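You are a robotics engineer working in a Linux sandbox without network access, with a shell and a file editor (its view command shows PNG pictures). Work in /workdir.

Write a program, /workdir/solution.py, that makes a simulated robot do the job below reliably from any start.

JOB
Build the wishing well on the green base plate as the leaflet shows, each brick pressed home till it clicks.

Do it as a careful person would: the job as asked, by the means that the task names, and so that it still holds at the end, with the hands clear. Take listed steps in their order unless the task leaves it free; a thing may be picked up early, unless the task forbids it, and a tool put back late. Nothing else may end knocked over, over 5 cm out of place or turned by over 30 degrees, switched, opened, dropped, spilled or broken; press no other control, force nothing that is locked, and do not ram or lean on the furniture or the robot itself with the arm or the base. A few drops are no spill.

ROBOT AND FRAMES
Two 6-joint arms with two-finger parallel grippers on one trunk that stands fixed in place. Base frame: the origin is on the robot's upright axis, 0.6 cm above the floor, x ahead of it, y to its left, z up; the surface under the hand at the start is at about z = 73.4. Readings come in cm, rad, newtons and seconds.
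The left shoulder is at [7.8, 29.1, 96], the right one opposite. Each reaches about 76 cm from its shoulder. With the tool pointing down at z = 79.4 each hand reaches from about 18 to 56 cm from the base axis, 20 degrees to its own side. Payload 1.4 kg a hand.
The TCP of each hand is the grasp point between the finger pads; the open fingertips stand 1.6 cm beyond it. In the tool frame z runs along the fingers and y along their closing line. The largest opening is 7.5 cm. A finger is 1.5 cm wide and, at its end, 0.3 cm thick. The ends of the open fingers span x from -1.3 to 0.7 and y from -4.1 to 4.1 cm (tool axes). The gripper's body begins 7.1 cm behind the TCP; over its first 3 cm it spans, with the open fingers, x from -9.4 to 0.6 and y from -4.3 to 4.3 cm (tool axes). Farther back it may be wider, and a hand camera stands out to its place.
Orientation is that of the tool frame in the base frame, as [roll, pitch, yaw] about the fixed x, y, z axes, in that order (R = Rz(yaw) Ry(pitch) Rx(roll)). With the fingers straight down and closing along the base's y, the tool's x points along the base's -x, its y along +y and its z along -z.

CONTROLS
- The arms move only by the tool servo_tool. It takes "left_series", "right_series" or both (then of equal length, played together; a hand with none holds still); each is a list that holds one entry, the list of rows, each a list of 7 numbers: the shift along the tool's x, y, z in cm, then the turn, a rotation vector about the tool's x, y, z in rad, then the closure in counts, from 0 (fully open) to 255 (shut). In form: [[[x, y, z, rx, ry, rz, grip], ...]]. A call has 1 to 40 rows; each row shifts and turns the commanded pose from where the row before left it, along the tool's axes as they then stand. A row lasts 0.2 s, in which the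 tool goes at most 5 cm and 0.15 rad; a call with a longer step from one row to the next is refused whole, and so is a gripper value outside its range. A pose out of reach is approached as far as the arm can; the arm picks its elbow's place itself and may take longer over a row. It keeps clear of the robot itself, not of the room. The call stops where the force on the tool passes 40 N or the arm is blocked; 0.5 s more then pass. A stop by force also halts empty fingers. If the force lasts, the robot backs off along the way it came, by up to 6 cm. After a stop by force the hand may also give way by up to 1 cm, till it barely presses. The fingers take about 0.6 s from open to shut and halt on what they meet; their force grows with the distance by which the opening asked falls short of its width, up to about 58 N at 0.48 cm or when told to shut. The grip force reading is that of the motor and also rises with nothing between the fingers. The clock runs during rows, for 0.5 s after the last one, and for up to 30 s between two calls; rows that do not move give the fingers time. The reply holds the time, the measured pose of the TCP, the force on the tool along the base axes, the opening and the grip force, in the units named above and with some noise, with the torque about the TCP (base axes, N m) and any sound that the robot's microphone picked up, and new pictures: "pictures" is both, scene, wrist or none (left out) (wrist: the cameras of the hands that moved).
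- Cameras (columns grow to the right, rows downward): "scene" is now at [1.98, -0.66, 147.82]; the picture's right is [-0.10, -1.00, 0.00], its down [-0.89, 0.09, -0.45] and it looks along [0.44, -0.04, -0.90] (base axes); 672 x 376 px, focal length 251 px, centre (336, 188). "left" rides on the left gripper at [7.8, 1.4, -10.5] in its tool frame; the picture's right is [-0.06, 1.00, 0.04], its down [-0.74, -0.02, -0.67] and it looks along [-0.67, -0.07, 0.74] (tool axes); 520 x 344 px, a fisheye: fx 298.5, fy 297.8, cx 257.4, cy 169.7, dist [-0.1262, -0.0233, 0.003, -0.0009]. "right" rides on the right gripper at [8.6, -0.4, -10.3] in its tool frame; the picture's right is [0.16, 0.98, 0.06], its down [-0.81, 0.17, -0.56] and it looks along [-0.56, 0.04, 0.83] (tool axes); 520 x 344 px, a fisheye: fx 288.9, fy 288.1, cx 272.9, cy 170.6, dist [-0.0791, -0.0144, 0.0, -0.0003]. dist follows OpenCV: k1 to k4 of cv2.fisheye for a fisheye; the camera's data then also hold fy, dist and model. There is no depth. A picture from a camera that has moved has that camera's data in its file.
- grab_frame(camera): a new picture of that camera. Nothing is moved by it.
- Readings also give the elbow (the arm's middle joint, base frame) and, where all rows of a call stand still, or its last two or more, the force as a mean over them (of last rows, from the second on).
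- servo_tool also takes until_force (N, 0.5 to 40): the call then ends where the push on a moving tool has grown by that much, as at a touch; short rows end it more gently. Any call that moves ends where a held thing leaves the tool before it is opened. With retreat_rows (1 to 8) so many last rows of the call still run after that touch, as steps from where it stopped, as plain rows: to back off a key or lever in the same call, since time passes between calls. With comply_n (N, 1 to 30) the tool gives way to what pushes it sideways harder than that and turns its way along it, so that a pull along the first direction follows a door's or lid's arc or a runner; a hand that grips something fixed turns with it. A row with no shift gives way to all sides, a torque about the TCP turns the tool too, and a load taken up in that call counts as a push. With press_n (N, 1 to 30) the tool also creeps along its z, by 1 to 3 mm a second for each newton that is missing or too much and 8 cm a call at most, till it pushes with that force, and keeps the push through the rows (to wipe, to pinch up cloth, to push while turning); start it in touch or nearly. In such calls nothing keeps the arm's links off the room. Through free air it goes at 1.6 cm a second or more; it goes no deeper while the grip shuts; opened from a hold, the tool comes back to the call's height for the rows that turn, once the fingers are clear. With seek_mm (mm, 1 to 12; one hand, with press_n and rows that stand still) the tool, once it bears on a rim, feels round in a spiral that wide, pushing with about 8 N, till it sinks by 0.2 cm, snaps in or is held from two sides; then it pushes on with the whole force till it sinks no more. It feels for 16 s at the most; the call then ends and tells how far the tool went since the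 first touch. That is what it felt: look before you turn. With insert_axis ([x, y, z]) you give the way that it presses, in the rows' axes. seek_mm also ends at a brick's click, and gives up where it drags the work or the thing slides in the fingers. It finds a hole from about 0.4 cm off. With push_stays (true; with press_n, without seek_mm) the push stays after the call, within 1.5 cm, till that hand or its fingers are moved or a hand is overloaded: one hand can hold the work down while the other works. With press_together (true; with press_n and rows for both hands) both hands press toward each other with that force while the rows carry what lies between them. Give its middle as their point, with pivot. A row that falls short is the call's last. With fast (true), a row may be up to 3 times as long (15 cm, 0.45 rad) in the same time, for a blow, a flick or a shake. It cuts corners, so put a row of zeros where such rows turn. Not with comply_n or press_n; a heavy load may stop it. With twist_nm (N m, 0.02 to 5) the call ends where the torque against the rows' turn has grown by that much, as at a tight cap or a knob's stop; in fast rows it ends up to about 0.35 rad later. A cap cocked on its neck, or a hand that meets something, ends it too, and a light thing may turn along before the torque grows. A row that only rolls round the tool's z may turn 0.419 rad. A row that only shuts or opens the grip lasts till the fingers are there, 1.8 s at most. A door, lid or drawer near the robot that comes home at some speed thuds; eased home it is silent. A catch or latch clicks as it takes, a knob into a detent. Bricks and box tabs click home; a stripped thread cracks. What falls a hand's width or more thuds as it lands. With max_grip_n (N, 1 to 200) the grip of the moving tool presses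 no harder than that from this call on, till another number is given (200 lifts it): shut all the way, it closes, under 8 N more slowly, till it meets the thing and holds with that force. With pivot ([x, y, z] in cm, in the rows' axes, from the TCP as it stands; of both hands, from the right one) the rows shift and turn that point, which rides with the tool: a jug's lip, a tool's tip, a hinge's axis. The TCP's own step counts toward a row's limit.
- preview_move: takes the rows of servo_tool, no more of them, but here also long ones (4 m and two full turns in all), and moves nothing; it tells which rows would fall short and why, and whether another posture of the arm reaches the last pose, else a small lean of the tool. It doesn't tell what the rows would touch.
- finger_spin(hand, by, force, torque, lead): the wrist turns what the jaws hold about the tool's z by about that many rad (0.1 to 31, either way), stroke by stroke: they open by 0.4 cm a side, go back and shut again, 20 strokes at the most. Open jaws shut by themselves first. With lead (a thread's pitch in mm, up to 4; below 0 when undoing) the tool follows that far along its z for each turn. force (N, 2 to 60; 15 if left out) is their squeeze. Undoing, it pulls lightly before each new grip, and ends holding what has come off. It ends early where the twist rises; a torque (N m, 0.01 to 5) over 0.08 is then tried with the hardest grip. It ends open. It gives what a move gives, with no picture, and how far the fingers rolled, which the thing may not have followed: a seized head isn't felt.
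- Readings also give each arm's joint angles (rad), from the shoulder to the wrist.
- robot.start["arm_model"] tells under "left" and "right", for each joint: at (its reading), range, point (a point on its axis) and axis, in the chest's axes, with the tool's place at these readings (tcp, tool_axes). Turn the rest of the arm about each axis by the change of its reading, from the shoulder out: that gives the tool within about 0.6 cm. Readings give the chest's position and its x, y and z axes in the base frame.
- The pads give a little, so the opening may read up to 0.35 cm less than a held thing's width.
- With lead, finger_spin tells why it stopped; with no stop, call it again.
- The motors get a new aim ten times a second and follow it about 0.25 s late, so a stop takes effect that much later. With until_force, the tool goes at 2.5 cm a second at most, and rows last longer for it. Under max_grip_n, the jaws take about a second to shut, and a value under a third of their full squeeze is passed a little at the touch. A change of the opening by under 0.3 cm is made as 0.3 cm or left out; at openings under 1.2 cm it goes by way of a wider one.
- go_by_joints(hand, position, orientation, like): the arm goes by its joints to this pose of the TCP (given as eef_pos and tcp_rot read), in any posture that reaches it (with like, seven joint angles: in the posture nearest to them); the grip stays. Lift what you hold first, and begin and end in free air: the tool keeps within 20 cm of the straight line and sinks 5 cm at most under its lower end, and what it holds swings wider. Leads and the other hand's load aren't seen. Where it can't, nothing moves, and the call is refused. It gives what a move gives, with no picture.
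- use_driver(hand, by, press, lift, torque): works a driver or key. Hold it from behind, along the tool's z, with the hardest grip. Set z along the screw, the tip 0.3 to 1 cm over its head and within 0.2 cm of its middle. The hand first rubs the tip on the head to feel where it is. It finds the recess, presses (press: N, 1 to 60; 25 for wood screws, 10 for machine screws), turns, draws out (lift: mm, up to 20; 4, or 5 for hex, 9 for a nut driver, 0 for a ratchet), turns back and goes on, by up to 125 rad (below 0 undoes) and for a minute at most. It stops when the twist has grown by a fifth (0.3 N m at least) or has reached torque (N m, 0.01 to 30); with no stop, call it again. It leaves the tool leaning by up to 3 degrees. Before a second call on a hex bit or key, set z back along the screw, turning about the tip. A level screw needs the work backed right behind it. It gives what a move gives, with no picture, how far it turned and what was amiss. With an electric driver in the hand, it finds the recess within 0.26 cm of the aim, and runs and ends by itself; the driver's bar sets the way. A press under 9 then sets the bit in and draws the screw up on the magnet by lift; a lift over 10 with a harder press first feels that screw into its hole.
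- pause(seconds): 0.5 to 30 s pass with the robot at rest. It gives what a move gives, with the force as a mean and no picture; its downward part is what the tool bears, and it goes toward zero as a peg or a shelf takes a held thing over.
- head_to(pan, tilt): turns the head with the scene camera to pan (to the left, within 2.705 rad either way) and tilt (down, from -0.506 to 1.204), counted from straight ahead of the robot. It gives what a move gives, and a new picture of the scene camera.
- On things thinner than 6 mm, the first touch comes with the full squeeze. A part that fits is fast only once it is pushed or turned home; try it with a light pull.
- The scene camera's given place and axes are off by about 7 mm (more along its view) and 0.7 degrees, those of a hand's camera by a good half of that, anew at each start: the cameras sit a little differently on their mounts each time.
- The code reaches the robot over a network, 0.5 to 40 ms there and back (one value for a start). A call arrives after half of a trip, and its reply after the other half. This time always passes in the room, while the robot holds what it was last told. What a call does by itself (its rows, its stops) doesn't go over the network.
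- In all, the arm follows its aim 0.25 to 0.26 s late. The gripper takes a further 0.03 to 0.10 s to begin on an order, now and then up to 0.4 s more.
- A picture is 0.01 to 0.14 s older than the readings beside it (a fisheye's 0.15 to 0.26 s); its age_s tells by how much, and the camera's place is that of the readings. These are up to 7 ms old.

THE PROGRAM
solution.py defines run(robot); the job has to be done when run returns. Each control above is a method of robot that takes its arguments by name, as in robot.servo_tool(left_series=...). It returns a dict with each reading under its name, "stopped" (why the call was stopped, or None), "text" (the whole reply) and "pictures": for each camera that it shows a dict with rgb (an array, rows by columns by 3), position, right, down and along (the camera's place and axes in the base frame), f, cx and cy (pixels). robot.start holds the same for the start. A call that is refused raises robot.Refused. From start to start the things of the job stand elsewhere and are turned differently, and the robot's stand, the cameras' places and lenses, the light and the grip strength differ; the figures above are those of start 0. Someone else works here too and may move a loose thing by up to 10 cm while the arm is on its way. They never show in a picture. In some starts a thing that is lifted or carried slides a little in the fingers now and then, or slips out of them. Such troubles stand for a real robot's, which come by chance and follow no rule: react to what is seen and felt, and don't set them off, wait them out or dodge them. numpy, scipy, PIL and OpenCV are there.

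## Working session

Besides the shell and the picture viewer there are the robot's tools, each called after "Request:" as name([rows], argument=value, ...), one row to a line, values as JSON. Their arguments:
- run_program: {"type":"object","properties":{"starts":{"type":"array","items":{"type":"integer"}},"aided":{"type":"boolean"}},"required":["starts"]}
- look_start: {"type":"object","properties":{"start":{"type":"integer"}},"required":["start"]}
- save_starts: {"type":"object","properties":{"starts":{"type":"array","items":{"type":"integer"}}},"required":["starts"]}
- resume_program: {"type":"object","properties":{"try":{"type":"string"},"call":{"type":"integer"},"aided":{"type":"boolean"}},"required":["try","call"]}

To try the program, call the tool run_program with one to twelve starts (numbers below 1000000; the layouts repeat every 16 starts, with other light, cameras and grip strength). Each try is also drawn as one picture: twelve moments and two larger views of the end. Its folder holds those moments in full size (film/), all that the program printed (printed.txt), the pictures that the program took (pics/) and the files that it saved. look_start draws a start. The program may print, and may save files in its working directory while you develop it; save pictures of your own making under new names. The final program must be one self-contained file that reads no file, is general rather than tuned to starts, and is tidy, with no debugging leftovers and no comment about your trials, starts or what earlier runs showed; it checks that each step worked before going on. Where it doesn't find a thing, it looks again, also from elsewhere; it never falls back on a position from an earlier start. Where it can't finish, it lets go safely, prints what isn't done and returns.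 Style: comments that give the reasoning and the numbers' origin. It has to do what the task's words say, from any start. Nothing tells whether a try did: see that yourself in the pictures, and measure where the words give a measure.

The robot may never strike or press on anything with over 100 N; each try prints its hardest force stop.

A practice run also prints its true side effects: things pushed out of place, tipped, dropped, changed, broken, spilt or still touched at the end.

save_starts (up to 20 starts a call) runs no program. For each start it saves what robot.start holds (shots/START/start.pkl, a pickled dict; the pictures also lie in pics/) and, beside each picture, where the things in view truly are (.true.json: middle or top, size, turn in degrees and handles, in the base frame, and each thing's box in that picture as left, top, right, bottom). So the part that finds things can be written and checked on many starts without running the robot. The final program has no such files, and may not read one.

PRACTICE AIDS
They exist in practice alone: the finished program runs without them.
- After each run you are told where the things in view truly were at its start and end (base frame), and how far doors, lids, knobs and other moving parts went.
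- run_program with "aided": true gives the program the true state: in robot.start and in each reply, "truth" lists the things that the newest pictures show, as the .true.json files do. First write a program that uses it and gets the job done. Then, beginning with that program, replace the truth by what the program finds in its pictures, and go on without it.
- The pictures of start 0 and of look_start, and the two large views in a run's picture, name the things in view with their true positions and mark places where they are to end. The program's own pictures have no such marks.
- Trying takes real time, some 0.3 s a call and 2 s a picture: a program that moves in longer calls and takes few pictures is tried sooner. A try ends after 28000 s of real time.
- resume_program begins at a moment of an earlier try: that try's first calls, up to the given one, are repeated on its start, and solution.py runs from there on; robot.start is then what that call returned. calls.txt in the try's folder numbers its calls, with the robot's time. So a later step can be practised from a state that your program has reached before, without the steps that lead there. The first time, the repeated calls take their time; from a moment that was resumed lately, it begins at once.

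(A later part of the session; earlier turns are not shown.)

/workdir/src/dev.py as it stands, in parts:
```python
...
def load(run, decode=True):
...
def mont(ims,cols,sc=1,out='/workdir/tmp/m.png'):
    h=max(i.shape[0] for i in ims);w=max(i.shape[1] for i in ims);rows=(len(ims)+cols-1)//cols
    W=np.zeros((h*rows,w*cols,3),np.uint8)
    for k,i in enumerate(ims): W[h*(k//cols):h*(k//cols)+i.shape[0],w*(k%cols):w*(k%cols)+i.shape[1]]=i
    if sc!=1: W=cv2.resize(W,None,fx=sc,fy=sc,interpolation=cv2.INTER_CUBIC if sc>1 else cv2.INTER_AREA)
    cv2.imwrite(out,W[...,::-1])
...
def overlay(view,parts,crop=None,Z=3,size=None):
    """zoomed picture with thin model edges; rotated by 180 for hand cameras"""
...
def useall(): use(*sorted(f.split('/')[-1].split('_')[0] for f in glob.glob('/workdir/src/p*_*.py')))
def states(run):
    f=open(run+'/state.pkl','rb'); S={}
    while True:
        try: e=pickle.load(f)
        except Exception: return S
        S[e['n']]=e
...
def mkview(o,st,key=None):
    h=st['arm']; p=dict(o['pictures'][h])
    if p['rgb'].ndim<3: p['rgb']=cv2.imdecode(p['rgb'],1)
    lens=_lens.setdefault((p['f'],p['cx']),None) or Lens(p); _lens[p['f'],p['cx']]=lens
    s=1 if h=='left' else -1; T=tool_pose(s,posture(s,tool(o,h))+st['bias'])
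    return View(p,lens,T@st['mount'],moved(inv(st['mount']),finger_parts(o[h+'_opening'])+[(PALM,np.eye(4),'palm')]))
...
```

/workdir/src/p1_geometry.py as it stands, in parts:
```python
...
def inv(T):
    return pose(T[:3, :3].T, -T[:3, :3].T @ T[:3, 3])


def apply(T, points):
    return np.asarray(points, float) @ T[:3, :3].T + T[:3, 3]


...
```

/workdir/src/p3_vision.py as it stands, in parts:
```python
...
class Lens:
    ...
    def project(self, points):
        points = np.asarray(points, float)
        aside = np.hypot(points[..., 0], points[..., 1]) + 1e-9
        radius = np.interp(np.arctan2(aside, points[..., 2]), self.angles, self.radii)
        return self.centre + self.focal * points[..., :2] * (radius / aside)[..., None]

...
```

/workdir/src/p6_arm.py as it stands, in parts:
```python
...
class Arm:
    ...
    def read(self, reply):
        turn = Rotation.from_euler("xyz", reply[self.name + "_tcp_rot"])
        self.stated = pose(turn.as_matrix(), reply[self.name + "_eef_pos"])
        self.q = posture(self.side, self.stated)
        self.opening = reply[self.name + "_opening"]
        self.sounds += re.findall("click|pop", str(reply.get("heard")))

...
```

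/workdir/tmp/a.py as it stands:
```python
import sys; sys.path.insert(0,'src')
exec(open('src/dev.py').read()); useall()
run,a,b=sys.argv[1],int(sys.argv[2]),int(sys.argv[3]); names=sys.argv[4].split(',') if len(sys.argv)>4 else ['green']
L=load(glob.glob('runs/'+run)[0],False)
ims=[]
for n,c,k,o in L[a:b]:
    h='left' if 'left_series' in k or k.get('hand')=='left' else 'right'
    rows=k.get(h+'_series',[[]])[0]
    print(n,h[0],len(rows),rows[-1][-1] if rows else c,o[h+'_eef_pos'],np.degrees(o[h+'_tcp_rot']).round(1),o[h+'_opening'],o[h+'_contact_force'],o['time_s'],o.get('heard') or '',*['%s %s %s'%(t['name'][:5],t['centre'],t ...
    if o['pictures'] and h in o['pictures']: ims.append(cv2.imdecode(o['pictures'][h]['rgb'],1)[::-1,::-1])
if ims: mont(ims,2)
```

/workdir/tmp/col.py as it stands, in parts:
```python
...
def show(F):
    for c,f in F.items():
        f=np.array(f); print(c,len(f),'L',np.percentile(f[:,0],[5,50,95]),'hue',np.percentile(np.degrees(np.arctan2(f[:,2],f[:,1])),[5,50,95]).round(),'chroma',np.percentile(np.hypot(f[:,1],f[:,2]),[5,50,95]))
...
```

```bash
cd /workdir; grep -v "mount\|sweep\|^ \[\|heard" runs/020_start0/exp.txt | cut -c1-150 | sed -n 4,130p
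```

```text
 35 stock ['blue tile', 'brown 2x6 plate', 'grey 2x2 brick', 'grey 2x2 brick', 'grey 2x6 brick', 'grey 2x6 brick', 'pink round brick', 'pink round bri
 35 STEP 2 blue tile t=117 cost 5.5 [ 47.97 -25.06  73.55]
 38   hover [('blue tile', 0.94, array([-0.2,  0.2,  0.3])), ('grey 2x2 brick', 0.45, array([5.2, 3.1, 1. ]))]
 38   grasp right 0 0 cost 5.5 seat
 40   refine [-0.2  0.2  0.8|-0.2  0.3  0.1] 0.92
 44   ground 0.22 room 1.64
 45   refine [-0.8 -0.5 -1.0| 0.1  0.8 -0.0] 0.86
 47   shut [-0.2 -0.0  0.5| 0.0  0.1  0.0] 3.06
 49   load [-0.9 -0.1  0.0| 0.1 -0.3  0.1] m0.54
 51    miss [ 0.5 -0.4 20.3|-0.3 -0.7 -0.6] raw 20.3 hand [ 0.3  0.0 -0.1| 0.3 -0.7  0.3] m0.48
 53    miss [ 1.0  0.5  9.7| 0.1 -0.2  0.2] raw 9.7 hand [ 0.0  0.1 -0.1|-0.2  0.2 -0.3] m0.51
 56    miss [ 2.1  0.6  3.9| 0.0 -0.1  0.1] raw 4.9 hand [ 0.0 -0.0 -0.1|-0.1 -0.0 -0.0] m0.50
 59    slide 1.2 [-5.6 -1.1 -0.9]
 61    miss [-0.4 -0.1  3.9| 0.0 -0.1  0.2] raw 3.1 hand [ 0.2 -0.1 -0.1|-0.1 -0.7 -0.0] m0.48
 64    check [ 0.0 -0.2  3.3|-0.1  0.5  0.0] h 3.3 rawz 5.3 m0.93 []
 71    press 16 ['click'] [-0.4 -0.4 -3.8]
 76    check [ 0.0 -0.2  0.1| 0.5  0.4  0.1] h 0.1 rawz 1.8 m0.92 ['click']
 76 STEP 3 grey 2x6 brick t=172 cost 1.6 [ 39.93 -45.69  74.28]
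 78   hover [('grey 2x6 brick', 0.61, array([0.3, 0.1, 0.2]))]
 78   grasp right 10 0 cost 1.6 seat
 80   refine [ 0.6  1.2  0.3|-0.3  0.1  0.1] 0.60
 87   ground 0.26 room 1.91
 88   refine [-1.3 -0.9 -2.1| 0.1 -0.1 -0.1] 0.60
 91   shut [-0.6 -0.0 -0.4|-0.0 -0.1  0.0] 3.06
 93   load [-0.1 -0.1  0.2| 0.1 -0.2  0.1] m0.49
 95    miss [-4.8 -0.5 28.5| 0.1  0.8 -0.7] raw 28.5 hand [ 0.2  0.1 -0.1|-0.3  0.5  0.0] m0.53
 97    miss [-2.1  2.8 16.3| 0.1  0.4  0.1] raw 16.3 hand [ 0.0 -0.0 -0.1| 0.1  0.0 -0.0] m0.53
102    miss [ 1.0  2.9  3.9|-0.2  0.2  0.1] raw 4.7 hand [-0.0  0.0 -0.0| 0.0  0.1 -0.0] m0.53
105    slide 1.2 [-1.3 -5.7 -0.5]
107    miss [-0.7 -0.1  3.9|-0.3  0.2 -0.1] raw 3.5 hand [ 0.4 -0.0 -0.4|-0.2  0.0  0.0] m0.54
112    press 36 [] [-5.7 -4.9 -6.6]
116    miss [-1.3 -0.2  3.9|-0.6  0.3 -0.1] raw 3.2 hand [-0.1 -0.0 -0.1| 0.2  0.0 -0.0] m0.53
121    slide 2.3 [3.5 0.5 0.1]
123    miss [-1.1 -0.1  3.9|-0.3  0.3 -0.1] raw 3.7 hand [-0.3  0.0  0.3| 0.1  0.1 -0.0] m0.54
128    press 36 [] [-5.7 -4.5 -5.9]
132    miss [-1.2 -0.1  3.9|-0.4  0.3 -0.1] raw 3.6 hand [-0.2  0.0  0.3|-0.1 -0.0 -0.0] m0.54
137    slide 2.3 [ 3.2 -0.6  0.2]
139    miss [-1.2 -0.1  3.9|-0.3  0.3 -0.1] raw 3.7 hand [-0.2  0.0  0.3| 0.1  0.1  0.0] m0.54
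144    press 36 [] [-5.5 -4.7 -6.3]
148    miss [-1.2 -0.1  3.9|-0.3  0.3 -0.1] raw 3.6 hand [-0.2  0.0  0.3|-0.0  0.0 -0.0] m0.54
154    slide 3.0 [3.1 0.  0.2]
156    miss [-1.2 -0.2  3.9|-0.1  0.3 -0.1] raw 3.6 hand [-0.2 -0.0  0.3| 0.0  0.1  0.0] m0.53
161    press 36 [] [-5.5 -5.5 -6. ]
165    miss [-1.2 -0.2  3.9|-0.2  0.2 -0.1] raw 3.6 hand [-0.2  0.0  0.3| 0.0 -0.0 -0.0] m0.53
171    slide 3.0 [3.9 0.5 0.6]
173    miss [-1.2 -0.1  3.9|-0.2  0.2 -0.2] raw 3.6 hand [-0.2  0.0  0.3|-0.0  0.1  0.0] m0.54
178    press 36 [] [-5.  -5.9 -6. ]
182    miss [-1.3 -0.2  3.9|-0.2  0.3 -0.1] raw 3.6 hand [-0.2 -0.0  0.3| 0.1  0.1 -0.0] m0.53
187    slide 2.3 [ 3.7  0.4 -0. ]
189    miss [-1.3 -0.2  3.9|-0.0  0.3 -0.1] raw 3.6 hand [-0.2  0.0  0.3|-0.0  0.0 -0.0] m0.52
194    slide 2.3 [ 3.   0.7 -0.2]
196    miss [-1.3 -0.2  3.9|-0.1  0.2 -0.1] raw 3.6 hand [-0.2 -0.0  0.3| 0.1 -0.0 -0.0] m0.52
202    slide 3.0 [3.8 0.6 0.2]
204    miss [-1.3 -0.3  3.9|-0.1  0.2 -0.2] raw 3.6 hand [-0.2 -0.0  0.3| 0.1  0.1 -0.0] m0.52
210    slide 3.0 [ 5.1  1.4 -0. ]
213    check [-0.0  0.0  2.5| 0.5  0.3  0.1] h 2.5 rawz 3.7 m0.64 []
223    press 36 [] [-4.7 -4.4 -6.1]
228    check [ 0.0 -0.0  2.5| 0.3  0.2  0.1] h 2.5 rawz 3.7 m0.63 []
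238    miss [-1.4 -0.1  3.9| 0.1  0.2 -0.1] raw 3.2 hand [-0.9 -0.1 -1.8|-0.1 -0.0  0.0] m0.53 SLID
244    slide 3.0 [3.  0.7 0. ]
246    miss [-1.4 -0.1  3.9| 0.1  0.3 -0.1] raw 3.6 hand [-0.3 -0.0  0.4| 0.1  0.2  0.0] m0.52
252    slide 3.0 [3.5 0.7 0.3]
254    miss [-1.4 -0.1  3.9| 0.1  0.3 -0.1] raw 3.6 hand [-0.2  0.0  0.3| 0.0  0.1 -0.0] m0.52
260    slide 3.0 [2.9 1.  0. ]
262    miss [-1.3 -0.1  3.9| 0.0  0.3 -0.2] raw 3.6 hand [-0.3 -0.0  0.4| 0.0  0.0  0.0] m0.52
268    slide 3.0 [3.3 0.7 0.3]
270    miss [-1.4 -0.1  3.9| 0.0  0.3 -0.2] raw 3.6 hand [-0.3  0.0  0.4| 0.0  0.1 -0.0] m0.51
276    slide 3.0 [ 3.6  1.1 -0.1]
278    miss [-1.4 -0.2  3.9| 0.1  0.3 -0.2] raw 3.6 hand [-0.3 -0.0  0.4| 0.0  0.1  0.0] m0.52
284    slide 3.0 [3.3 0.5 0.3]
286    miss [-1.4 -0.2  3.9| 0.0  0.3 -0.2] raw 3.6 hand [-0.3 -0.0  0.4| 0.1  0.1  0.0] m0.52
292    slide 3.0 [ 4.2  0.9 -0. ]
294    miss [-1.3 -0.2  3.9| 0.1  0.2 -0.2] raw 3.6 hand [-0.3  0.0  0.3|-0.0 -0.0 -0.0] m0.52
300    slide 3.0 [4.7 1.3 0. ]
302    miss [-1.3 -0.1  3.9| 0.2  0.2 -0.1] raw 3.6 hand [-0.3  0.0  0.4|-0.1  0.0 -0.0] m0.52
307    slide 2.3 [3.2 1.3 0. ]
309    miss [-1.3 -0.1  3.9| 0.1  0.1 -0.2] raw 3.6 hand [-0.3 -0.0  0.3| 0.1 -0.0  0.0] m0.52
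315    slide 3.0 [1.7 0.4 0.1]
317    miss [-1.3 -0.1  3.9| 0.1  0.2 -0.2] raw 3.6 hand [-0.2  0.0  0.4|-0.1  0.1 -0.0] m0.52
323    slide 3.0 [ 3.  -0.   0.3]
325    miss [-1.2 -0.1  3.9| 0.1  0.1 -0.1] raw 3.6 hand [-0.3  0.0  0.4| 0.0 -0.0 -0.0] m0.52
330    press 36 [] [-4.9 -5.  -5.9]
334    miss [-1.4 -0.2  3.9| 0.1  0.3 -0.2] raw 3.5 hand [-0.2 -0.0  0.3| 0.1  0.0  0.0] m0.52
340    slide 3.0 [ 3.7 -0.3  0.5]
342    miss [-1.4 -0.1  3.9| 0.2  0.2 -0.2] raw 3.5 hand [-0.3  0.0  0.4|-0.1 -0.0 -0.0] m0.52
348    slide 3.0 [ 1.7 -0.2 -0.1]
351    check [ 0.0 -0.0  2.4| 0.3  0.2  0.0] h 2.4 rawz 3.4 m0.66 []
362    press 36 [] [-4.6 -4.4 -6. ]
367    check [-0.0  0.1  2.4| 0.5  0.2  0.1] h 2.4 rawz 3.4 m0.60 []
377    miss [-1.6 -0.1  3.9| 0.2  0.2 -0.2] raw 2.6 hand [-0.8 -0.1 -0.3|-0.2 -0.2  0.4] m0.53
383    slide 3.0 [ 3.2  0.7 -0.3]
385    miss [-1.3 -0.0  3.9| 0.4  0.2 -0.1] raw 3.6 hand [-0.5  0.1  0.4|-0.2  0.1 -0.1] m0.54
391    slide 3.0 [2.3 0.1 0. ]
393    miss [-1.3 -0.1  3.9| 0.4  0.2 -0.1] raw 3.6 hand [-0.2 -0.0  0.3| 0.0  0.0 -0.0] m0.54
399    slide 3.0 [ 2.9 -0.   0.1]
401    miss [-1.4 -0.1  3.9| 0.2  0.3 -0.1] raw 3.6 hand [-0.2  0.0  0.3| 0.0  0.1 -0.0] m0.53
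407    slide 3.0 [ 2.1 -0.   0.1]
409    miss [-1.3 -0.1  3.9| 0.2  0.2 -0.1] raw 3.6 hand [-0.3  0.0  0.3| 0.0  0.0 -0.0] m0.53
415    slide 3.0 [ 3.3 -0.3  0.2]
417    miss [-1.3 -0.1  3.9| 0.1  0.1 -0.1] raw 3.6 hand [-0.3  0.0  0.3| 0.0 -0.0 -0.1] m0.53
423    slide 3.0 [ 4.4 -0.7  0.4]
425    miss [-1.3 -0.1  3.9| 0.1  0.1 -0.1] raw 3.6 hand [-0.2  0.0  0.3| 0.0  0.1 -0.0] m0.52
431    slide 3.0 [2.8 0.2 0.1]
433    miss [-1.4 -0.1  3.9| 0.0  0.2 -0.1] raw 3.6 hand [-0.2  0.0  0.3| 0.1  0.1 -0.1] m0.52
439    slide 3.0 [ 3.3 -0.4  0.1]
441    miss [-1.4 -0.1  3.9| 0.0  0.2 -0.1] raw 3.6 hand [-0.2  0.0  0.3| 0.0  0.1 -0.0] m0.52
447    slide 3.0 [ 2.4  0.2 -0.2]
449    miss [-1.4 -0.1  3.9|-0.1  0.2 -0.1] raw 3.6 hand [-0.2 -0.0  0.3| 0.1  0.1  0.0] m0.52
455    slide 3.0 [ 2.2 -0.1  0.1]
457    miss [-1.4 -0.1  3.9|-0.1  0.2 -0.1] raw 3.6 hand [-0.3 -0.0  0.4| 0.0  0.0  0.0] m0.52
462    slide 2.3 [ 3.8 -0.7  0.2]
464    miss [-1.4 -0.1  3.9|-0.0  0.2 -0.1] raw 3.6 hand [-0.2  0.0  0.3|-0.0  0.0 -0.0] m0.52
468    slide 1.7 [ 3.4 -0.6  0.4]
470    miss [-1.3 -0.1  3.9| 0.1  0.1 -0.1] raw 3.6 hand [-0.3  0.0  0.3|-0.0 -0.0 -0.0] m0.52
476    slide 3.0 [3.4 0.1 0.2]
478    miss [-1.3 -0.0  3.9| 0.1  0.1 -0.1] raw 3.6 hand [-0.3  0.0  0.4|-0.0  0.0 -0.0] m0.52
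484    slide 3.0 [ 4.5 -0.6  0.3]
487    check [ 0.0 -0.1  2.5| 0.0  0.1  0.1] h 2.5 rawz 3.6 m0.61 []
498    press 36 [] [-4.7 -5.1 -6.6]
503    check [ 0.0 -0.0  2.4|-0.1 -0.0  0.0] h 2.4 rawz 3.3 m0.58 []
513    miss [-1.5 -0.1  3.9| 0.0  0.1 -0.1] raw 2.7 hand [ 0.5 -0.0 -0.3|-0.1 -0.3  0.6] m0.55
519    slide 3.0 [3.3 0.5 0.2]
521    miss [-1.3 -0.1  3.9|-0.0  0.2 -0.1] raw 3.7 hand [-0.4  0.0  0.4| 0.1  0.2 -0.1] m0.55
526    slide 2.3 [ 2.9  0.3 -0.1]
528    miss [-1.4 -0.2  3.9|-0.2  0.2 -0.1] raw 3.5 hand [-0.3 -0.0  0.4| 0.2  0.0 -0.0] m0.55
534    slide 3.0 [2.5 0.2 0.3]
536    miss [-1.3 -0.1  3.9| 0.1  0.1 -0.1] raw 3.6 hand [-0.3  0.0  0.4|-0.2  0.0 -0.1] m0.55
```

```bash
cd /workdir; f(){ grep -E "STEP|TROUBLE|press|check|JAMM|SLID|END|set down|raked|grasp" runs/$1/exp.txt | grep -v "press 36 \[\]" | sed 's/ raw .*hand/ hand/' | cut -c1-110; }; f 020_start0 | sed -n '14,200p'; echo; f 020_start6 | cut -c1-100
```

```text
503    check [ 0.0 -0.0  2.4|-0.1 -0.0  0.0] h 2.4 rawz 3.3 m0.58 []
623    check [-0.0  0.0  2.4| 1.1  0.3  0.0] h 2.4 rawz 3.6 m0.63 []
638    check [-0.0  0.0  2.2| 0.6  0.5  0.0] h 2.2 rawz 3.3 m0.65 []
760    check [-0.0 -0.1  2.3| 0.1  0.3 -0.2] h 2.3 rawz 3.4 m0.66 []
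776    check [-0.0 -0.1  0.6|-2.1  0.3 -0.1] h 0.6 rawz 1.7 m0.63 []
870    check [-0.0  0.1  0.6| 1.3  0.4  0.1] h 0.6 rawz 1.7 m0.60 []
881    press 36 ['click'] [-5.  -4.1 -8.3]
886    check [-0.1 -0.1  0.0|-0.1  0.4  0.1] h -0.2 rawz 1.2 m0.61 ['click']
886 STEP 3 grey 2x6 brick t=929 cost 3.0 [38.71 12.11 74.17]
888   grasp right 15 0 cost 1.8 seat
893 TROUBLE the fingers came down on something
894 STEP 3 grey 2x6 brick t=941 cost 4.5 [38.74 12.66 75.08]
898   grasp left 10 0 cost 4.5 seat
1027    check [-0.0 -0.2  2.1|-0.3  0.5  0.0] h 2.1 rawz 3.6 m0.66 []
1038    press 36 ['click'] [ -7.9   4.1 -14.3]
1043    check [-0.3 -0.1  0.0|-0.1  0.4  0.1] h -0.4 rawz 1.5 m0.65 ['click']
1043 STEP 4 grey 2x2 brick t=1111 cost 1.4 [ 53.2  -21.91  74.59]
1046   grasp right 10 0 cost 1.3 seat
1161    press 30 ['click'] [-2.9 -4.3 -7.9]
1166    check [-0.2  0.2  0.0|-0.1  0.3 -0.0] h -0.3 rawz 1.9 m0.50 ['click', 'pop']
1175    press 23 ['click'] [-2.4 -3.  -2.6]
1180    check [-0.5  0.5  0.0| 1.0  0.9 -0.6] h -0.7 rawz 1.6 m0.50 ['click', 'pop', 'click']
1180 STEP 4 grey 2x2 brick t=1262 cost 1.4 [43.44  9.12 74.04]
1183   grasp left 10 0 cost 1.4 seat
1216    press 23 ['click'] [-1.3  0.4 -6.3]
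1221    check [-0.5  0.4  0.0| 0.3  0.7 -0.3] h -0.5 rawz 3.0 m0.52 ['click']
1221 STEP 5 white round brick t=1318 cost 0.0 [23.07 14.39 73.94]
1225   grasp right 10 0 cost 0.0 seat
1258    press 36 ['click'] [ -3.9  -6.3 -11.8]
1263    check [ 0.1 -0.1  0.7| 0.1 -1.8 -1.2] h 0.7 rawz 0.8 m0.52 ['click']
1263 STEP 5 white round brick t=1380 cost 0.2 [49.3  -1.57 74.04]
1265   grasp right 15 0 cost 0.2 seat
1299    press 30 ['click'] [-6.1 -5.4 -9.9]
1304    check [ 0.0 -0.2  0.6|-0.7 -1.7 -0.5] h 0.6 rawz 1.0 m0.59 ['click']
1304 STEP 6 pink round brick t=1424 cost 0.0 [ 54.61 -29.78  74.44]
1306   grasp right 10 0 cost 0.0 seat
1337    press 16 ['click'] [-0.5 -1.  -4.1]
1342    check [-0.2  0.2  0.0|-0.6  0.2 -0.9] h -0.3 rawz -0.2 m0.56 ['click']
1342 STEP 6 pink round brick t=1466 cost 0.1 [30.42 21.2  74.17]
1345   grasp left 10 0 cost 0.0 seat
1382    check [ 0.3  0.1  1.1|-0.3 -0.4 -0.6] h 1.1 rawz 0.8 m0.68 ['click']
1382 STEP 7 brown 2x6 plate t=1520 cost 0.2 [ 35.25 -25.27  73.64]
1385   grasp right 0 0 cost 0.2 seat
1409    press 36 ['click'] [ -4.8  -2.2 -11.3]
1414    check [ 0.0 -0.3  0.4| 0.0 -0.6 -0.0] h 0.4 rawz 0.6 m0.53 ['click']
1414 STEP 8 purple 2x2 brick t=1570 cost 0.1 [48.75 12.21 74.2 ]
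1417   grasp left 10 0 cost 0.1 seat
1487    check [ 0.0 -0.0  0.2|-0.9 -0.4 -0.3] h 0.2 rawz -0.4 m0.60 ['click']
1487 STEP 8 purple slope t=1661 cost 0.1 [50.31 18.67 74.36]
1489   grasp left 10 0 cost 0.1 seat
1538    press 36 ['click'] [ -6.5   2.4 -15.2]
1542 END sim 1720 s cpu 108 s real 6429 s

 34 STEP 2 blue tile t=116 cost 7.1 [ 57.62 -10.38  74.17]
 37   grasp right 20 0 cost 7.1 seat
 65    check [ 0.2 -0.1  4.2|-0.1 -5.5  0.2] h 4.4 rawz 6.2 m0.85 []
 73    press 23 ['click'] [-3.8 -2.5 -6.3]
 78    check [ 0.0 -0.1  0.1|-0.3 -0.4 -0.0] h 0.1 rawz 1.3 m0.88 ['click']
 78 STEP 3 grey 2x6 brick t=178 cost 1.5 [40.59 20.35 75.07]
 81   grasp left 15 0 cost 1.5 seat
114    press 36 ['click'] [ -8.    4.7 -15.8]
119    check [-0.1 -0.2  0.0| 0.1  0.4 -0.1] h -0.2 rawz 0.3 m0.54 ['click']
119 STEP 3 grey 2x6 brick t=239 cost 1.8 [ 57.25 -32.94  75.34]
123   grasp right 10 0 cost 1.8 seat
246    check [ 0.0 -0.0  2.4| 1.0  0.3  0.1] h 2.4 rawz 3.7 m0.53 []
262    check [ 0.0 -0.1  2.4| 0.8  0.5 -0.0] h 2.4 rawz 3.8 m0.54 []
367    check [ 0.0 -0.0  1.7| 0.9 -0.1 -0.0] h 1.7 rawz 2.8 m0.57 []
382    check [ 0.0 -0.0  1.9| 0.9 -0.1  0.0] h 1.9 rawz 3.2 m0.58 []
393    miss [-1.8 -0.2  3.9| 0.8 -0.2 -0.0] hand [ 1.4  0.0  1.3|-0.7 -0.5  0.3] m0.39 SLID
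484    check [ 0.0 -0.0  1.7| 0.1 -0.7  0.1] h 1.7 rawz 2.3 m0.52 []
498    check [ 0.1 -0.2  0.7|-3.6  0.7  0.1] h 0.7 rawz 1.9 m0.50 []
595    check [-0.0  0.0  0.0| 1.8  0.6  0.2] h 0.0 rawz 0.8 m0.56 []
610    check [-0.0  0.1  0.2| 2.0  0.6  0.1] h 0.2 rawz 1.1 m0.51 []
619    miss [-2.8 -0.3  3.9| 2.7 -0.3  0.1] hand [ 0.9  0.0  1.4|-4.9 -0.3  0.8] m0.46 SLID
676    press 36 ['pop'] [ -4.   -4.7 -15. ]
681    check [ 0.0  0.0  0.1|-1.6  0.9  0.0] h 0.1 rawz 1.6 m0.58 ['click', 'pop']
692    press 36 ['click'] [ -4.6  -4.  -12.3]
697    check [-0.0 -0.1  0.0|-0.2  0.6  0.1] h -0.1 rawz 1.3 m0.60 ['click', 'pop', 'click']
697 STEP 4 grey 2x2 brick t=858 cost 1.3 [ 48.23 -35.73  75.17]
699   grasp right 10 0 cost 1.3 seat
730    press 16 ['click'] [ 0.4 -1.3 -5.2]
735    check [ 0.0  0.4  0.0| 1.0 -0.4  0.5] h -0.6 rawz 1.9 m0.46 ['click']
735 STEP 4 grey 2x2 brick t=903 cost 2.0 [ 60.57 -22.69  75.17]
737   grasp right 20 0 cost 1.9 seat
841    check [ 0.0 -0.1  2.8|-0.9 -1.3  0.3] h 2.8 rawz 4.3 m0.55 []
849    press 16 ['click'] [-2.  -1.  -5.6]
854    check [-0.6 -0.1  0.0| 0.2  0.8  0.1] h -0.6 rawz 1.6 m0.46 ['click']
854 STEP 5 white round brick t=1024 cost 0.0 [28.61 15.39 75.14]
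858   grasp left 10 0 cost 0.0 seat
882    press 16 ['click'] [-0.8  0.2 -4.8]
887    check [-0.2  0.1  0.5|-0.1  1.3 -0.1] h 0.5 rawz 0.3 m0.55 ['click']
887 STEP 5 white round brick t=1073 cost 0.2 [27.72 21.41 74.88]
889   grasp left 10 0 cost 0.2 seat
912    press 16 ['click'] [-0.6  0.9 -4.2]
917    check [ 0.1 -0.0  1.1|-2.0 -1.1  0.1] h 1.1 rawz 1.5 m0.71 ['click']
917 STEP 6 pink round brick t=1110 cost 0.0 [54.28 20.95 75.28]
919   grasp left 10 0 cost 0.0 seat
945    press 30 ['click'] [-1.9  3.4 -8.5]
950    check [-0.0  0.1  0.0|-0.3 -0.0  0.2] h -0.1 rawz 0.1 m0.66 ['click']
950 STEP 6 pink round brick t=1148 cost inf None
950 TROUBLE no hand gets at the pink round brick
951 STEP 6 pink round brick t=1150 cost inf None
951 TROUBLE no hand gets at the pink round brick
952 STEP 6 pink round brick t=1151 cost inf None
952 TROUBLE no hand gets at the pink round brick
952 STEP 6 pink round brick t=1151 cost inf None
952 TROUBLE no hand gets at the pink round brick
952 STEP 6 pink round brick t=1151 cost inf None
952 TROUBLE no hand gets at the pink round brick
952 STEP 6 pink round brick t=1151 cost inf None
952 TROUBLE no hand gets at the pink round brick
952 STEP 6 pink round brick t=1151 cost inf None
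952 TROUBLE no hand gets at the pink round brick
953 END sim 1160 s cpu 79 s real 3887 s
```

```bash
cd /workdir; cat > show.sh <<'E'
#!/bin/bash
# show.sh run from to
grep -v "mount\|^ \[\|heard" /workdir/runs/$1/exp.txt | awk -v a=$2 -v b=$3 '$1>=a && $1<=b' | sed 's/ hand \[.*\] m/ m/; s/  */ /g; s/\[ /[/' | cut -c1-${4:-130}
E
chmod +x show.sh; ./show.sh 020_start0 1058 1100; ./show.sh 020_start0 1195 1216;  ./show.sh 020_start0 1240 1258; ./show.sh 020_start0 1430 1487; echo; ./show.sh 020_start11 40 400 | grep -v "refine\|hover" | head -70
```

```text
1058 shut [1.2 0.0 -0.4|-0.0 -0.1 -0.0] 3.06
1060 load [-1.3 -0.1 0.2|-0.1 0.5 0.1] m0.42
1062 miss [-1.5 0.8 36.6| 1.1 0.3 -0.5] raw 36.6 m0.41
1064 miss [1.7 0.8 29.8| 0.1 0.0 0.2] raw 29.8 m0.43
1071 miss [1.3 -2.4 3.9|-0.1 -0.2 0.6] raw 7.2 m0.30
1074 slide 1.2 [-1.5 4.7 0.2]
1076 miss [1.7 -2.7 3.9|-0.8 -1.3 0.1] raw 4.1 m0.26
1080 slide 1.7 [-3.2 4.2 -0.3]
1082 miss [1.9 -3.3 3.9|-0.9 -0.5 1.7] raw 4.1 m0.24
1087 slide 2.3 [-3.6 4.5 0.3]
1089 miss [1.6 -3.6 3.9|-0.7 0.0 1.9] raw 4.2 m0.26
1094 slide 2.3 [-2.9 5.5 0. ]
1096 miss [1.7 -3.7 3.9|-1.1 -0.1 2.1] raw 3.9 m0.26
1100 slide 1.7 [-2.9 4.8 -0.4]
1195 shut [0.3 0.0 0.1|-0.0 0.0 -0.0] 3.06
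1197 load [-0.4 0.0 0.3|-0.1 0.3 -0.3] m0.53
1199 miss [0.1 0.6 44.2| 0.6 -0.5 0.5] raw 44.2 m0.40
1201 miss [-0.6 -0.2 28.2| 0.0 0.3 -0.3] raw 28.2 m0.45
1205 miss [-1.2 -1.6 19.2|-0.6 0.3 0.1] raw 20.3 m0.43
1207 slide 0.8 [3.6 3.6 -1. ]
1209 miss [2.5 1.0 15.1|-0.3 -0.8 0.2] raw 15.1 m0.28
1213 miss [0.0 1.0 3.9| 0.2 -0.3 -0.1] raw 3.7 m0.33
1216 press 23 ['click'] [-1.3 0.4 -6.3]
1240 load [-0.3 -0.0 0.2| 0.3 0.3 0.9] m0.36
1242 miss [-5.3 3.1 16.8|-0.8 1.0 1.2] raw 16.8 m0.34
1244 miss [1.4 -0.1 9.7| 0.1 -0.2 0.0] raw 9.7 m0.36
1247 miss [2.9 1.1 3.9| 0.7 -0.4 -0.3] raw 5.3 m0.37
1251 slide 1.7 [-4.8 -1.8 -0.7]
1253 miss [-0.2 -0.3 3.9| 0.0 -0.5 -0.6] raw 3.2 m0.38
1258 press 36 ['click'] [-3.9 -6.3 -11.8]
1431 load [-1.1 0.5 0.1|-2.0 0.2 -1.5] m0.41
1433 miss [0.0 2.1 22.0| 0.8 0.3 0.7] raw 22.0 m0.34
1435 miss [-0.2 0.6 9.8| 0.2 -0.1 -1.0] raw 9.8 m0.37
1438 miss [-0.4 0.5 8.3| 0.4 -0.1 -0.6] raw 8.3 m0.37
1441 miss [-0.2 0.1 8.2|-0.5 -0.9 -0.4] raw 8.2 m0.37
1444 miss [-0.2 -0.0 8.2|-0.4 -0.5 -0.6] raw 8.2 m0.39
1447 miss [-0.2 -0.2 8.0|-0.2 -0.2 -0.4] raw 8.0 m0.39
1450 miss [-0.8 -4.0 3.9|-0.3 -0.1 -0.6] raw 7.8 m0.38
1454 slide 1.7 [0.6 7.8 -0.5]
1456 miss [-1.0 2.5 3.9|-0.5 1.1 -1.4] raw 3.8 m0.41
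1460 slide 1.7 [1.6 -5.1 -1. ]
1462 miss [0.0 1.0 3.9|-0.9 -0.2 -0.2] raw 2.5 m0.43
1467 press 36 [] [-4.2 2.9 -13.8]
1471 miss [0.4 3.3 3.9|-1.3 -0.7 0.1] raw 0.8 m0.42
1475 slide 1.7 [0.1 -5.8 -0. ]
1477 miss [1.1 3.8 3.9| 0.3 -1.8 1.5] raw 3.6 m0.35
1482 press 36 [] [-4.6 2. -10.8]
1487 check [0.0 -0.0 0.2|-0.9 -0.4 -0.3] h 0.2 rawz -0.4 m0.60 ['click']
1487 STEP 8 purple slope t=1661 cost 0.1 [50.31 18.67 74.36]

 42 ground 0.36 room 1.73
 46 shut [-0.2 -0.0 -0.1| 0.0 -0.0 -0.0] 3.06
 48 load [0.2 0.0 0.1| 1.2 0.6 0.7] m0.54
 50 miss [-0.3 -1.0 18.9|-0.3 -0.2 0.2] raw 18.9 m0.50
 52 miss [-0.9 0.0 9.6| 0.2 -0.2 0.5] raw 9.6 m0.51
 55 miss [-0.3 -0.1 3.9| 0.1 -0.4 0.1] raw 4.4 m0.48
 58 check [0.0 -0.1 3.4| 0.3 -0.7 0.2] h 3.4 rawz 6.0 m0.93 []
 67 press 23 ['click'] [-1.3 0.6 -7. ]
 72 check [0.0 -0.1 0.3| 0.9 0.0 0.3] h 0.3 rawz 1.6 m0.92 ['click']
 72 STEP 3 grey 2x6 brick t=167 cost 1.3 [49.94 -27.06 73.89]
 74 grasp right 10 0 cost 1.3 seat
 83 ground 0.32 room 5.17
 87 shut [0.4 0.0 -0.5| 0.0 0.1 -0.0] 3.08
 89 load [-1.5 -0.1 0.4| 0.3 -0.2 -0.1] m0.50
 91 miss [-0.6 2.1 28.7|-0.6 0.2 -0.2] raw 28.7 m0.59
 93 miss [0.9 1.4 14.1|-0.1 -0.3 0.2] raw 14.1 m0.60
 97 miss [-0.8 1.6 3.9| 0.4 -0.3 0.0] raw 5.0 m0.59
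100 slide 1.2 [2.9 -4.7 -1.1]
102 miss [0.6 0.1 3.9|-0.4 -0.1 0.1] raw 3.5 m0.59
107 press 36 [] [-6.1 -2.7 -13.2]
111 miss [1.2 0.3 3.9| 0.4 -0.4 -0.0] raw 3.3 m0.57
117 slide 3.0 [-6.4 -0.9 1.5]
119 miss [1.4 0.3 3.9| 0.4 -0.7 -0.1] raw 3.7 m0.57
125 slide 3.0 [-5.3 0.8 1.6]
127 miss [1.4 0.3 3.9| 0.0 -0.6 -0.0] raw 3.6 m0.58
133 slide 3.0 [-4.9 -1.8 1.1]
135 miss [1.3 0.3 3.9|-0.0 -0.5 -0.1] raw 3.8 m0.57
141 slide 3.0 [-5.2 -1.8 1.1]
143 miss [1.3 0.3 3.9|-0.3 -0.4 -0.1] raw 3.8 m0.57
149 slide 3.0 [-6.9 -1.5 1.3]
151 miss [1.2 0.3 3.9|-0.3 -0.4 -0.1] raw 3.8 m0.55
156 press 36 [] [-11.2 -5.5 -18.8]
160 miss [1.7 0.3 3.9|-0.4 -0.2 -0.0] raw 3.4 m0.57 SLID
166 slide 3.0 [-7.4 0.9 1.3]
168 miss [1.7 0.3 3.9|-0.3 -0.3 -0.1] raw 3.7 m0.56
174 slide 3.0 [-7.3 -2.8 1.6]
176 miss [1.7 0.3 3.9|-0.4 -0.3 -0.1] raw 3.7 m0.56
182 slide 3.0 [-7.1 0.4 1.1]
184 miss [1.7 0.3 3.9|-0.4 -0.2 -0.1] raw 3.7 m0.56
190 slide 3.0 [-5.9 -0.7 0.4]
192 miss [1.6 0.3 3.9|-0.5 -0.2 -0.1] raw 3.7 m0.56
198 slide 3.0 [-5.2 -0.1 0.9]
200 miss [1.7 0.3 3.9|-0.3 -0.1 -0.1] raw 3.7 m0.56
206 slide 3.0 [-6.3 -0. 0.4]
209 check [0.0 -0.0 2.0|-0.4 -0.3 -0.0] h 2.0 rawz 4.0 m0.68 []
219 press 36 [] [-10.9 -2.1 -17.7]
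224 check [-0.0 0.1 0.3| 0.1 0.4 -0.0] h 0.3 rawz 2.0 m0.68 []
233 miss [3.3 0.3 3.9|-0.2 0.6 0.0] raw 0.5 m0.56
235 slide 0.8 [-5.6 -1.2 -0.3]
237 miss [1.4 1.3 3.9| 1.8 2.0 -0.8] raw 3.7 m0.47
240 slide 1.2 [-6.9 -1.2 1.3]
242 miss [1.5 1.3 3.9| 1.6 1.9 -0.7] raw 3.5 m0.48
248 slide 3.0 [-3.8 2.8 -1.3]
250 miss [1.6 1.3 3.9| 0.9 1.4 -0.7] raw 3.5 m0.49
256 slide 3.0 [-0.4 -0.8 -1.4]
258 miss [1.7 1.3 3.9| 0.9 1.3 -0.7] raw 3.4 m0.49
264 slide 3.0 [-2.3 0.8 -0.7]
266 miss [1.6 1.3 3.9| 0.8 1.3 -0.7] raw 3.5 m0.50
272 slide 3.0 [0.9 -0.5 -1.5]
274 miss [1.6 1.3 3.9| 0.6 1.3 -0.7] raw 3.4 m0.49
280 slide 3.0 [0.5 -0. -1.3]
282 miss [1.5 1.2 3.9| 0.4 1.3 -0.7] raw 3.5 m0.49
288 slide 3.0 [-0.2 -1.5 -1.5]
290 miss [1.5 1.2 3.9| 0.3 1.4 -0.7] raw 3.5 m0.49
296 slide 3.0 [1. -1. -1.2]
298 miss [1.4 1.2 3.9| 0.2 1.5 -0.7] raw 3.5 m0.49
304 slide 3.0 [-1.1 -0.9 -0.5]
306 miss [1.3 1.1 3.9| 0.0 1.6 -0.7] raw 3.5 m0.48
312 slide 3.0 [1.1 -1.2 -1.4]
314 miss [1.4 1.2 3.9| 0.1 1.5 -0.7] raw 3.5 m0.49
```

```bash
cd /workdir; ./show.sh 020_start0 886 912 200; ./show.sh 020_start0 1414 1431; python tmp/a.py 020_start0 1419 1432 "purple two-by-two brick" | cut -c1-140;  ./show.sh 020_start12 20 135 | grep -v "sweep"; grep -h ground runs/020*/exp.txt | awk '{printf "%s ",$3}'
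```

```text
886 check [-0.1 -0.1 0.0|-0.1 0.4 0.1] h -0.2 rawz 1.2 m0.61 ['click']
886 STEP 3 grey 2x6 brick t=929 cost 3.0 [38.71 12.11 74.17]
888 hover [('purple slope', 0.76, array([-6. , -2.2, 0.9])), ('grey 2x6 brick', 0.57, array([0. , 0.6, 0.9])), ('grey 2x2 brick', 0.43, array([4.9, -2.8, 0.7]))]
888 grasp right 15 0 cost 1.8 seat
890 refine [-0.4 -0.2 0.3|-0.0 -0.0 -0.2] 0.57
893 ground 2.78 room 1.49
893 TROUBLE the fingers came down on something
894 STEP 3 grey 2x6 brick t=941 cost 4.5 [38.74 12.66 75.08]
898 hover [('grey 2x6 brick', 0.54, array([-0.1, -0.1, -0.8])), ('grey 2x2 brick', 0.5, array([4.7, -3.5, -1. ]))]
898 grasp left 10 0 cost 4.5 seat
900 refine [-0.4 0.1 -0.2| 0.0 0.0 -0.2] 0.56
906 ground 0.28 room 1.22
907 refine [-2.0 0.3 -1.5| 0.3 0.3 0.1] 0.53
909 shut [-0.6 0.0 -0.4|-0.0 0.0 -0.0] 3.06
911 load [-0.5 -0.1 0.2|-0.3 -0.5 0.2] m0.42
1414 check [0.0 -0.3 0.4| 0.0 -0.6 -0.0] h 0.4 rawz 0.6 m0.53 ['click']
1414 STEP 8 purple 2x2 brick t=1570 cost 0.1 [48.75 12.21 74.2 ]
1417 hover [('purple 2x2 brick', 0.74, array([-0., 0., -0.])), ('purple slope', 0.69, array([1.6, 6.5, 0.2]))]
1417 grasp left 10 0 cost 0.1 seat
1419 refine [-0.3 -0.2 0.2| 0.1 0.0 -0.3] 0.68
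1426 ground 0.55 room 2.57
1427 refine [0.0 6.2 -0.6| 2.1 -0.1 0.3] 0.55
1429 shut [0.8 -0.0 -0.2|-0.0 -0.0 -0.0] 3.09
1431 load [-1.1 0.5 0.1|-2.0 0.2 -1.5] m0.41
1419 l 1 85 [48.79, 10.99, 79.55] [180.   11.5 139.1] 4.98 [0.5, 0.1, 1.2] 1589.5  purpl [48.9, 11.3, 75.1] -43.0
1420 l 2 85 [48.45, 11.06, 78.34] [-179.4   10.6  138.8] 4.98 [-2.3, 0.3, -0.3] 1590.4  purpl [48.9, 11.3, 75.1] -43.0
1421 l 1 85 [48.44, 10.96, 77.59] [-179.6   10.3  138.7] 4.98 [1.0, 0.5, 0.6] 1591.1  purpl [48.9, 11.3, 75.1] -43.0
1422 l 1 85 [48.61, 11.08, 76.91] [-179.5   10.6  139. ] 4.98 [-4.2, 2.1, 0.7] 1592.0  purpl [48.9, 11.3, 75.1] -43.0
1423 l 1 85 [48.55, 10.94, 76.18] [-179.8   10.7  138.6] 4.98 [-4.1, 2.2, 0.5] 1592.9  purpl [48.9, 11.3, 75.1] -43.0
1424 l 1 85 [48.51, 11.07, 75.73] [-179.6   10.4  138.8] 4.98 [-2.4, 0.5, 2.6] 1593.6  purpl [48.9, 11.3, 75.1] -43.0
1425 l 1 85 [48.5, 10.91, 75.7] [-179.6   10.4  138.9] 4.98 [-3.4, 1.8, 3.1] 1594.3  purpl [48.9, 11.3, 75.1] -43.0
1426 l 2 85 [48.69, 10.94, 76.02] [-179.7   10.6  138.9] 4.98 [-1.9, 1.0, 0.9] 1595.2  purpl [48.9, 11.3, 75.1] -43.0
1427 l 1 85 [48.69, 10.95, 76.01] [-179.7   10.5  138.9] 4.98 [-1.6, 0.4, -0.3] 1596.0  purpl [48.9, 11.3, 75.1] -43.0
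1428 l 2 85 [48.25, 11.3, 76.68] [-179.8    8.7  139. ] 4.98 [3.9, -1.8, -1.3] 1597.0  purpl [48.9, 11.3, 75.1] -43.0
1429 l 1 255 [48.26, 11.28, 76.76] [-179.8    8.7  139. ] 3.09 [-0.3, -0.6, 0.6] 1597.9  purpl [48.9, 11.3, 75.2] -44.0
1430 l 2 255 [48.08, 11.42, 79.34] [-179.5    8.1  139. ] 3.09 [-3.3, 0.6, 0.2] 1598.8  purpl [48.7, 11.4, 77.7] -44.0
1431 l 1 255 [48.1, 11.43, 79.34] [-179.6    8.1  139.1] 3.06 [-0.6, 0.6, -1.0] 1599.5  purpl [48.7, 11.4, 77.7] -44.0
 21 bearings [37.81 -7.44 73.95 0.42] [-1.6 -0.7 1.1 -2.7 2. -3.6 -0. -0.6 0.9 -0.3 -1.7 -3. ] cost 12.037820131183109 worst 1.629
 21 [[0.2 1.4 -0.1 -1.1 -0.1 -1.2 0.9 0. ]
 21 facing [18. 14.]
 34 stock ['blue tile', 'brown 2x6 plate', 'grey 2x2 brick', 'grey 2x2 brick', 'grey 2x2 brick', 'grey 2x6 brick', 'grey 2x6 brick
 34 STEP 2 blue tile t=120 cost 5.9 [49.26 -18.73 73.87]
 37 hover [('blue tile', 0.92, array([-0.1, -0. , 0.4]))]
 37 grasp right 10 0 cost 5.9 seat
 39 refine [-0.9 -0.0 1.2| 0.1 0.2 -0.3] 0.90
 43 ground 0.27 room 1.22
 44 refine [-1.8 -0.2 -0.7|-0.1 -0.0 0.1] 0.75
 48 shut [-1.0 -0.0 -1.0| 0.0 -0.2 0.0] 3.05
 50 load [0.4 -0.2 0.1| 0.0 2.0 0.1] m0.50
 52 miss [-1.2 -0.3 19.4|-0.3 0.5 -0.3] raw 19.4 m0.49
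 54 miss [1.3 1.5 10.5| 0.5 -0.7 0.2] raw 10.5 m0.46
 58 miss [3.8 0.6 3.9|-0.3 -0.5 -0.5] raw 6.8 m0.47
 60 slide 0.8 [-5.5 -0.8 -1.3]
 62 miss [-0.6 0.1 3.9| 0.1 -1.4 0.3] raw 2.6 m0.43
 65 check [0.0 -0.0 3.6| 0.2 -1.8 0.5] h 3.6 rawz 3.6 m0.92 []
 72 press 23 ['click'] [-2.5 0.5 -5.4]
 77 check [0.0 -0.2 0.1| 0.1 0.1 0.1] h 0.1 rawz 2.0 m0.90 ['click']
 77 STEP 3 grey 2x6 brick t=177 cost 1.9 [27.26 -34.8 74.58]
 79 hover [('purple slope', 0.77, array([5.8, -2.4, 0.3])), ('grey 2x6 brick', 0.68, array([ 0. , -0.3, 0.3]))]
 79 grasp right 10 0 cost 1.9 seat
 81 refine [-0.1 0.4 0.1|-0.1 0.2 0.2] 0.71
 88 ground 0.35 room 2.08
 89 refine [0.5 1.0 -2.0| 0.4 -0.1 -0.1] 0.70
 91 shut [-0.0 0.0 -0.3| 0.0 0.0 -0.0] 3.08
 93 load [1.3 0.1 1.7| 0.2 0.1 -0.4] m0.56 SLID
 96 miss [2.6 0.7 29.0| 0.8 0.1 -0.8] raw 29.0 m0.43
 98 miss [-0.8 -3.0 13.7|-0.4 -0.2 0.4] raw 13.7 m0.44
102 miss [-2.2 -1.4 3.9|-0.0 -0.1 0.2] raw 4.7 m0.41
105 slide 1.2 [4. 1.6 -0.6]
107 miss [0.4 -0.0 3.9|-0.5 0.0 0.1] raw 3.2 m0.41
112 press 36 [] [-6.6 -2.6 -8.4]
116 miss [1.1 0.1 3.9|-0.7 -0.5 -0.0] raw 3.2 m0.39
121 slide 2.3 [-2.8 -0.3 0.2]
123 miss [1.2 0.1 3.9|-0.5 -0.7 -0.0] raw 3.8 m0.40
128 press 36 [] [-5.6 -2.8 -7.8]
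132 miss [1.3 0.1 3.9|-1.3 -0.9 -0.0] raw 3.7 m0.39
0.22 0.26 2.78 0.28 0.22 0.42 0.26 0.22 0.29 0.42 0.24 0.55 0.34 0.36 0.32 0.29 0.27 0.35 0.26 0.16 0.25 0.26 0.37 0.11 0.22 0.17 
```

```bash
cd /workdir; python tmp/a.py 020_start0 889 894 "grey two-by-six" | cut -c1-170; cat > tmp/ov.py <<'E'
import sys
exec(open('src/dev.py').read()); useall()
K={k.name:k for k in globals().values() if isinstance(k,Kind)}
ims=[]; cacheL={}
for spec in sys.argv[1:]:
    run,ns=spec.split(':'); run=glob.glob('runs/'+run)[0]
    L={e[0]:e for e in load(run,False)}; S=states(run); keys=sorted(S)
    for n in map(int,ns.split(',')):
        st=S[n]; nx=S[keys[min(keys.index(n)+1,len(keys)-1)]]
        v=mkview(L[n][3],st); C=inv(v.camera)
        parts=list(v.hand[:4])+[(K[k],C@nx['plate']@T,i) for i,(k,T) in enumerate(st['well'])]+[(K[k],C@T,100+i) for i,(k,T) in enumerate(st['stock']) if (C@T)[2,3]>5]
        if st['load'] and nx['load']: parts.append((K[nx['load'][0]],inv(st['mount'])@nx['load'][1],'l'))
        c=v.lens.project(apply(inv(st['mount']),[0.5,0,1.8])).astype(int); lo=np.clip(c-[100,90],0,[320,164])
        ims.append(overlay(v,parts,(*lo,*(lo+[200,180])),Z=2))
mont(ims,min(3,len(ims)))
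E
python tmp/ov.py 020_start0:890,1427,1431,1438,1071,1209
```

```text
889 r 4 96 [38.82, 11.29, 79.5] [ 179.7   12.8 -152.5] 4.68 [3.7, 4.1, -0.3] 937.0  grey  [33.2, 0.9, 75.7] 101.0 grey  [38.8, 11.6, 75.1] -151.0
890 r 1 96 [38.84, 11.26, 79.46] [ 179.7   12.8 -152.5] 4.68 [0.7, 0.1, 1.3] 937.8  grey  [33.2, 0.9, 75.7] 101.0 grey  [38.8, 11.6, 75.1] -151.0
891 r 1 96 [38.78, 11.14, 78.73] [ 179.9   12.8 -152.8] 4.68 [0.1, -0.1, -0.7] 938.6  grey  [33.2, 0.9, 75.7] 101.0 grey  [38.8, 11.6, 75.1] -151.0
892 r 1 96 [38.81, 11.15, 78.41] [ 179.9   13.  -152.8] 4.68 [2.1, 1.5, 0.3] 939.3  grey  [33.2, 0.9, 75.7] 101.0 grey  [38.8, 11.6, 75.1] -151.0
893 r 1 96 [38.97, 11.25, 78.45] [ 179.7   13.4 -152.9] 4.68 [2.9, 2.5, -0.2] 940.0  grey  [33.2, 0.9, 75.7] 101.0 grey  [38.8, 11.6, 75.1] -151.0
```

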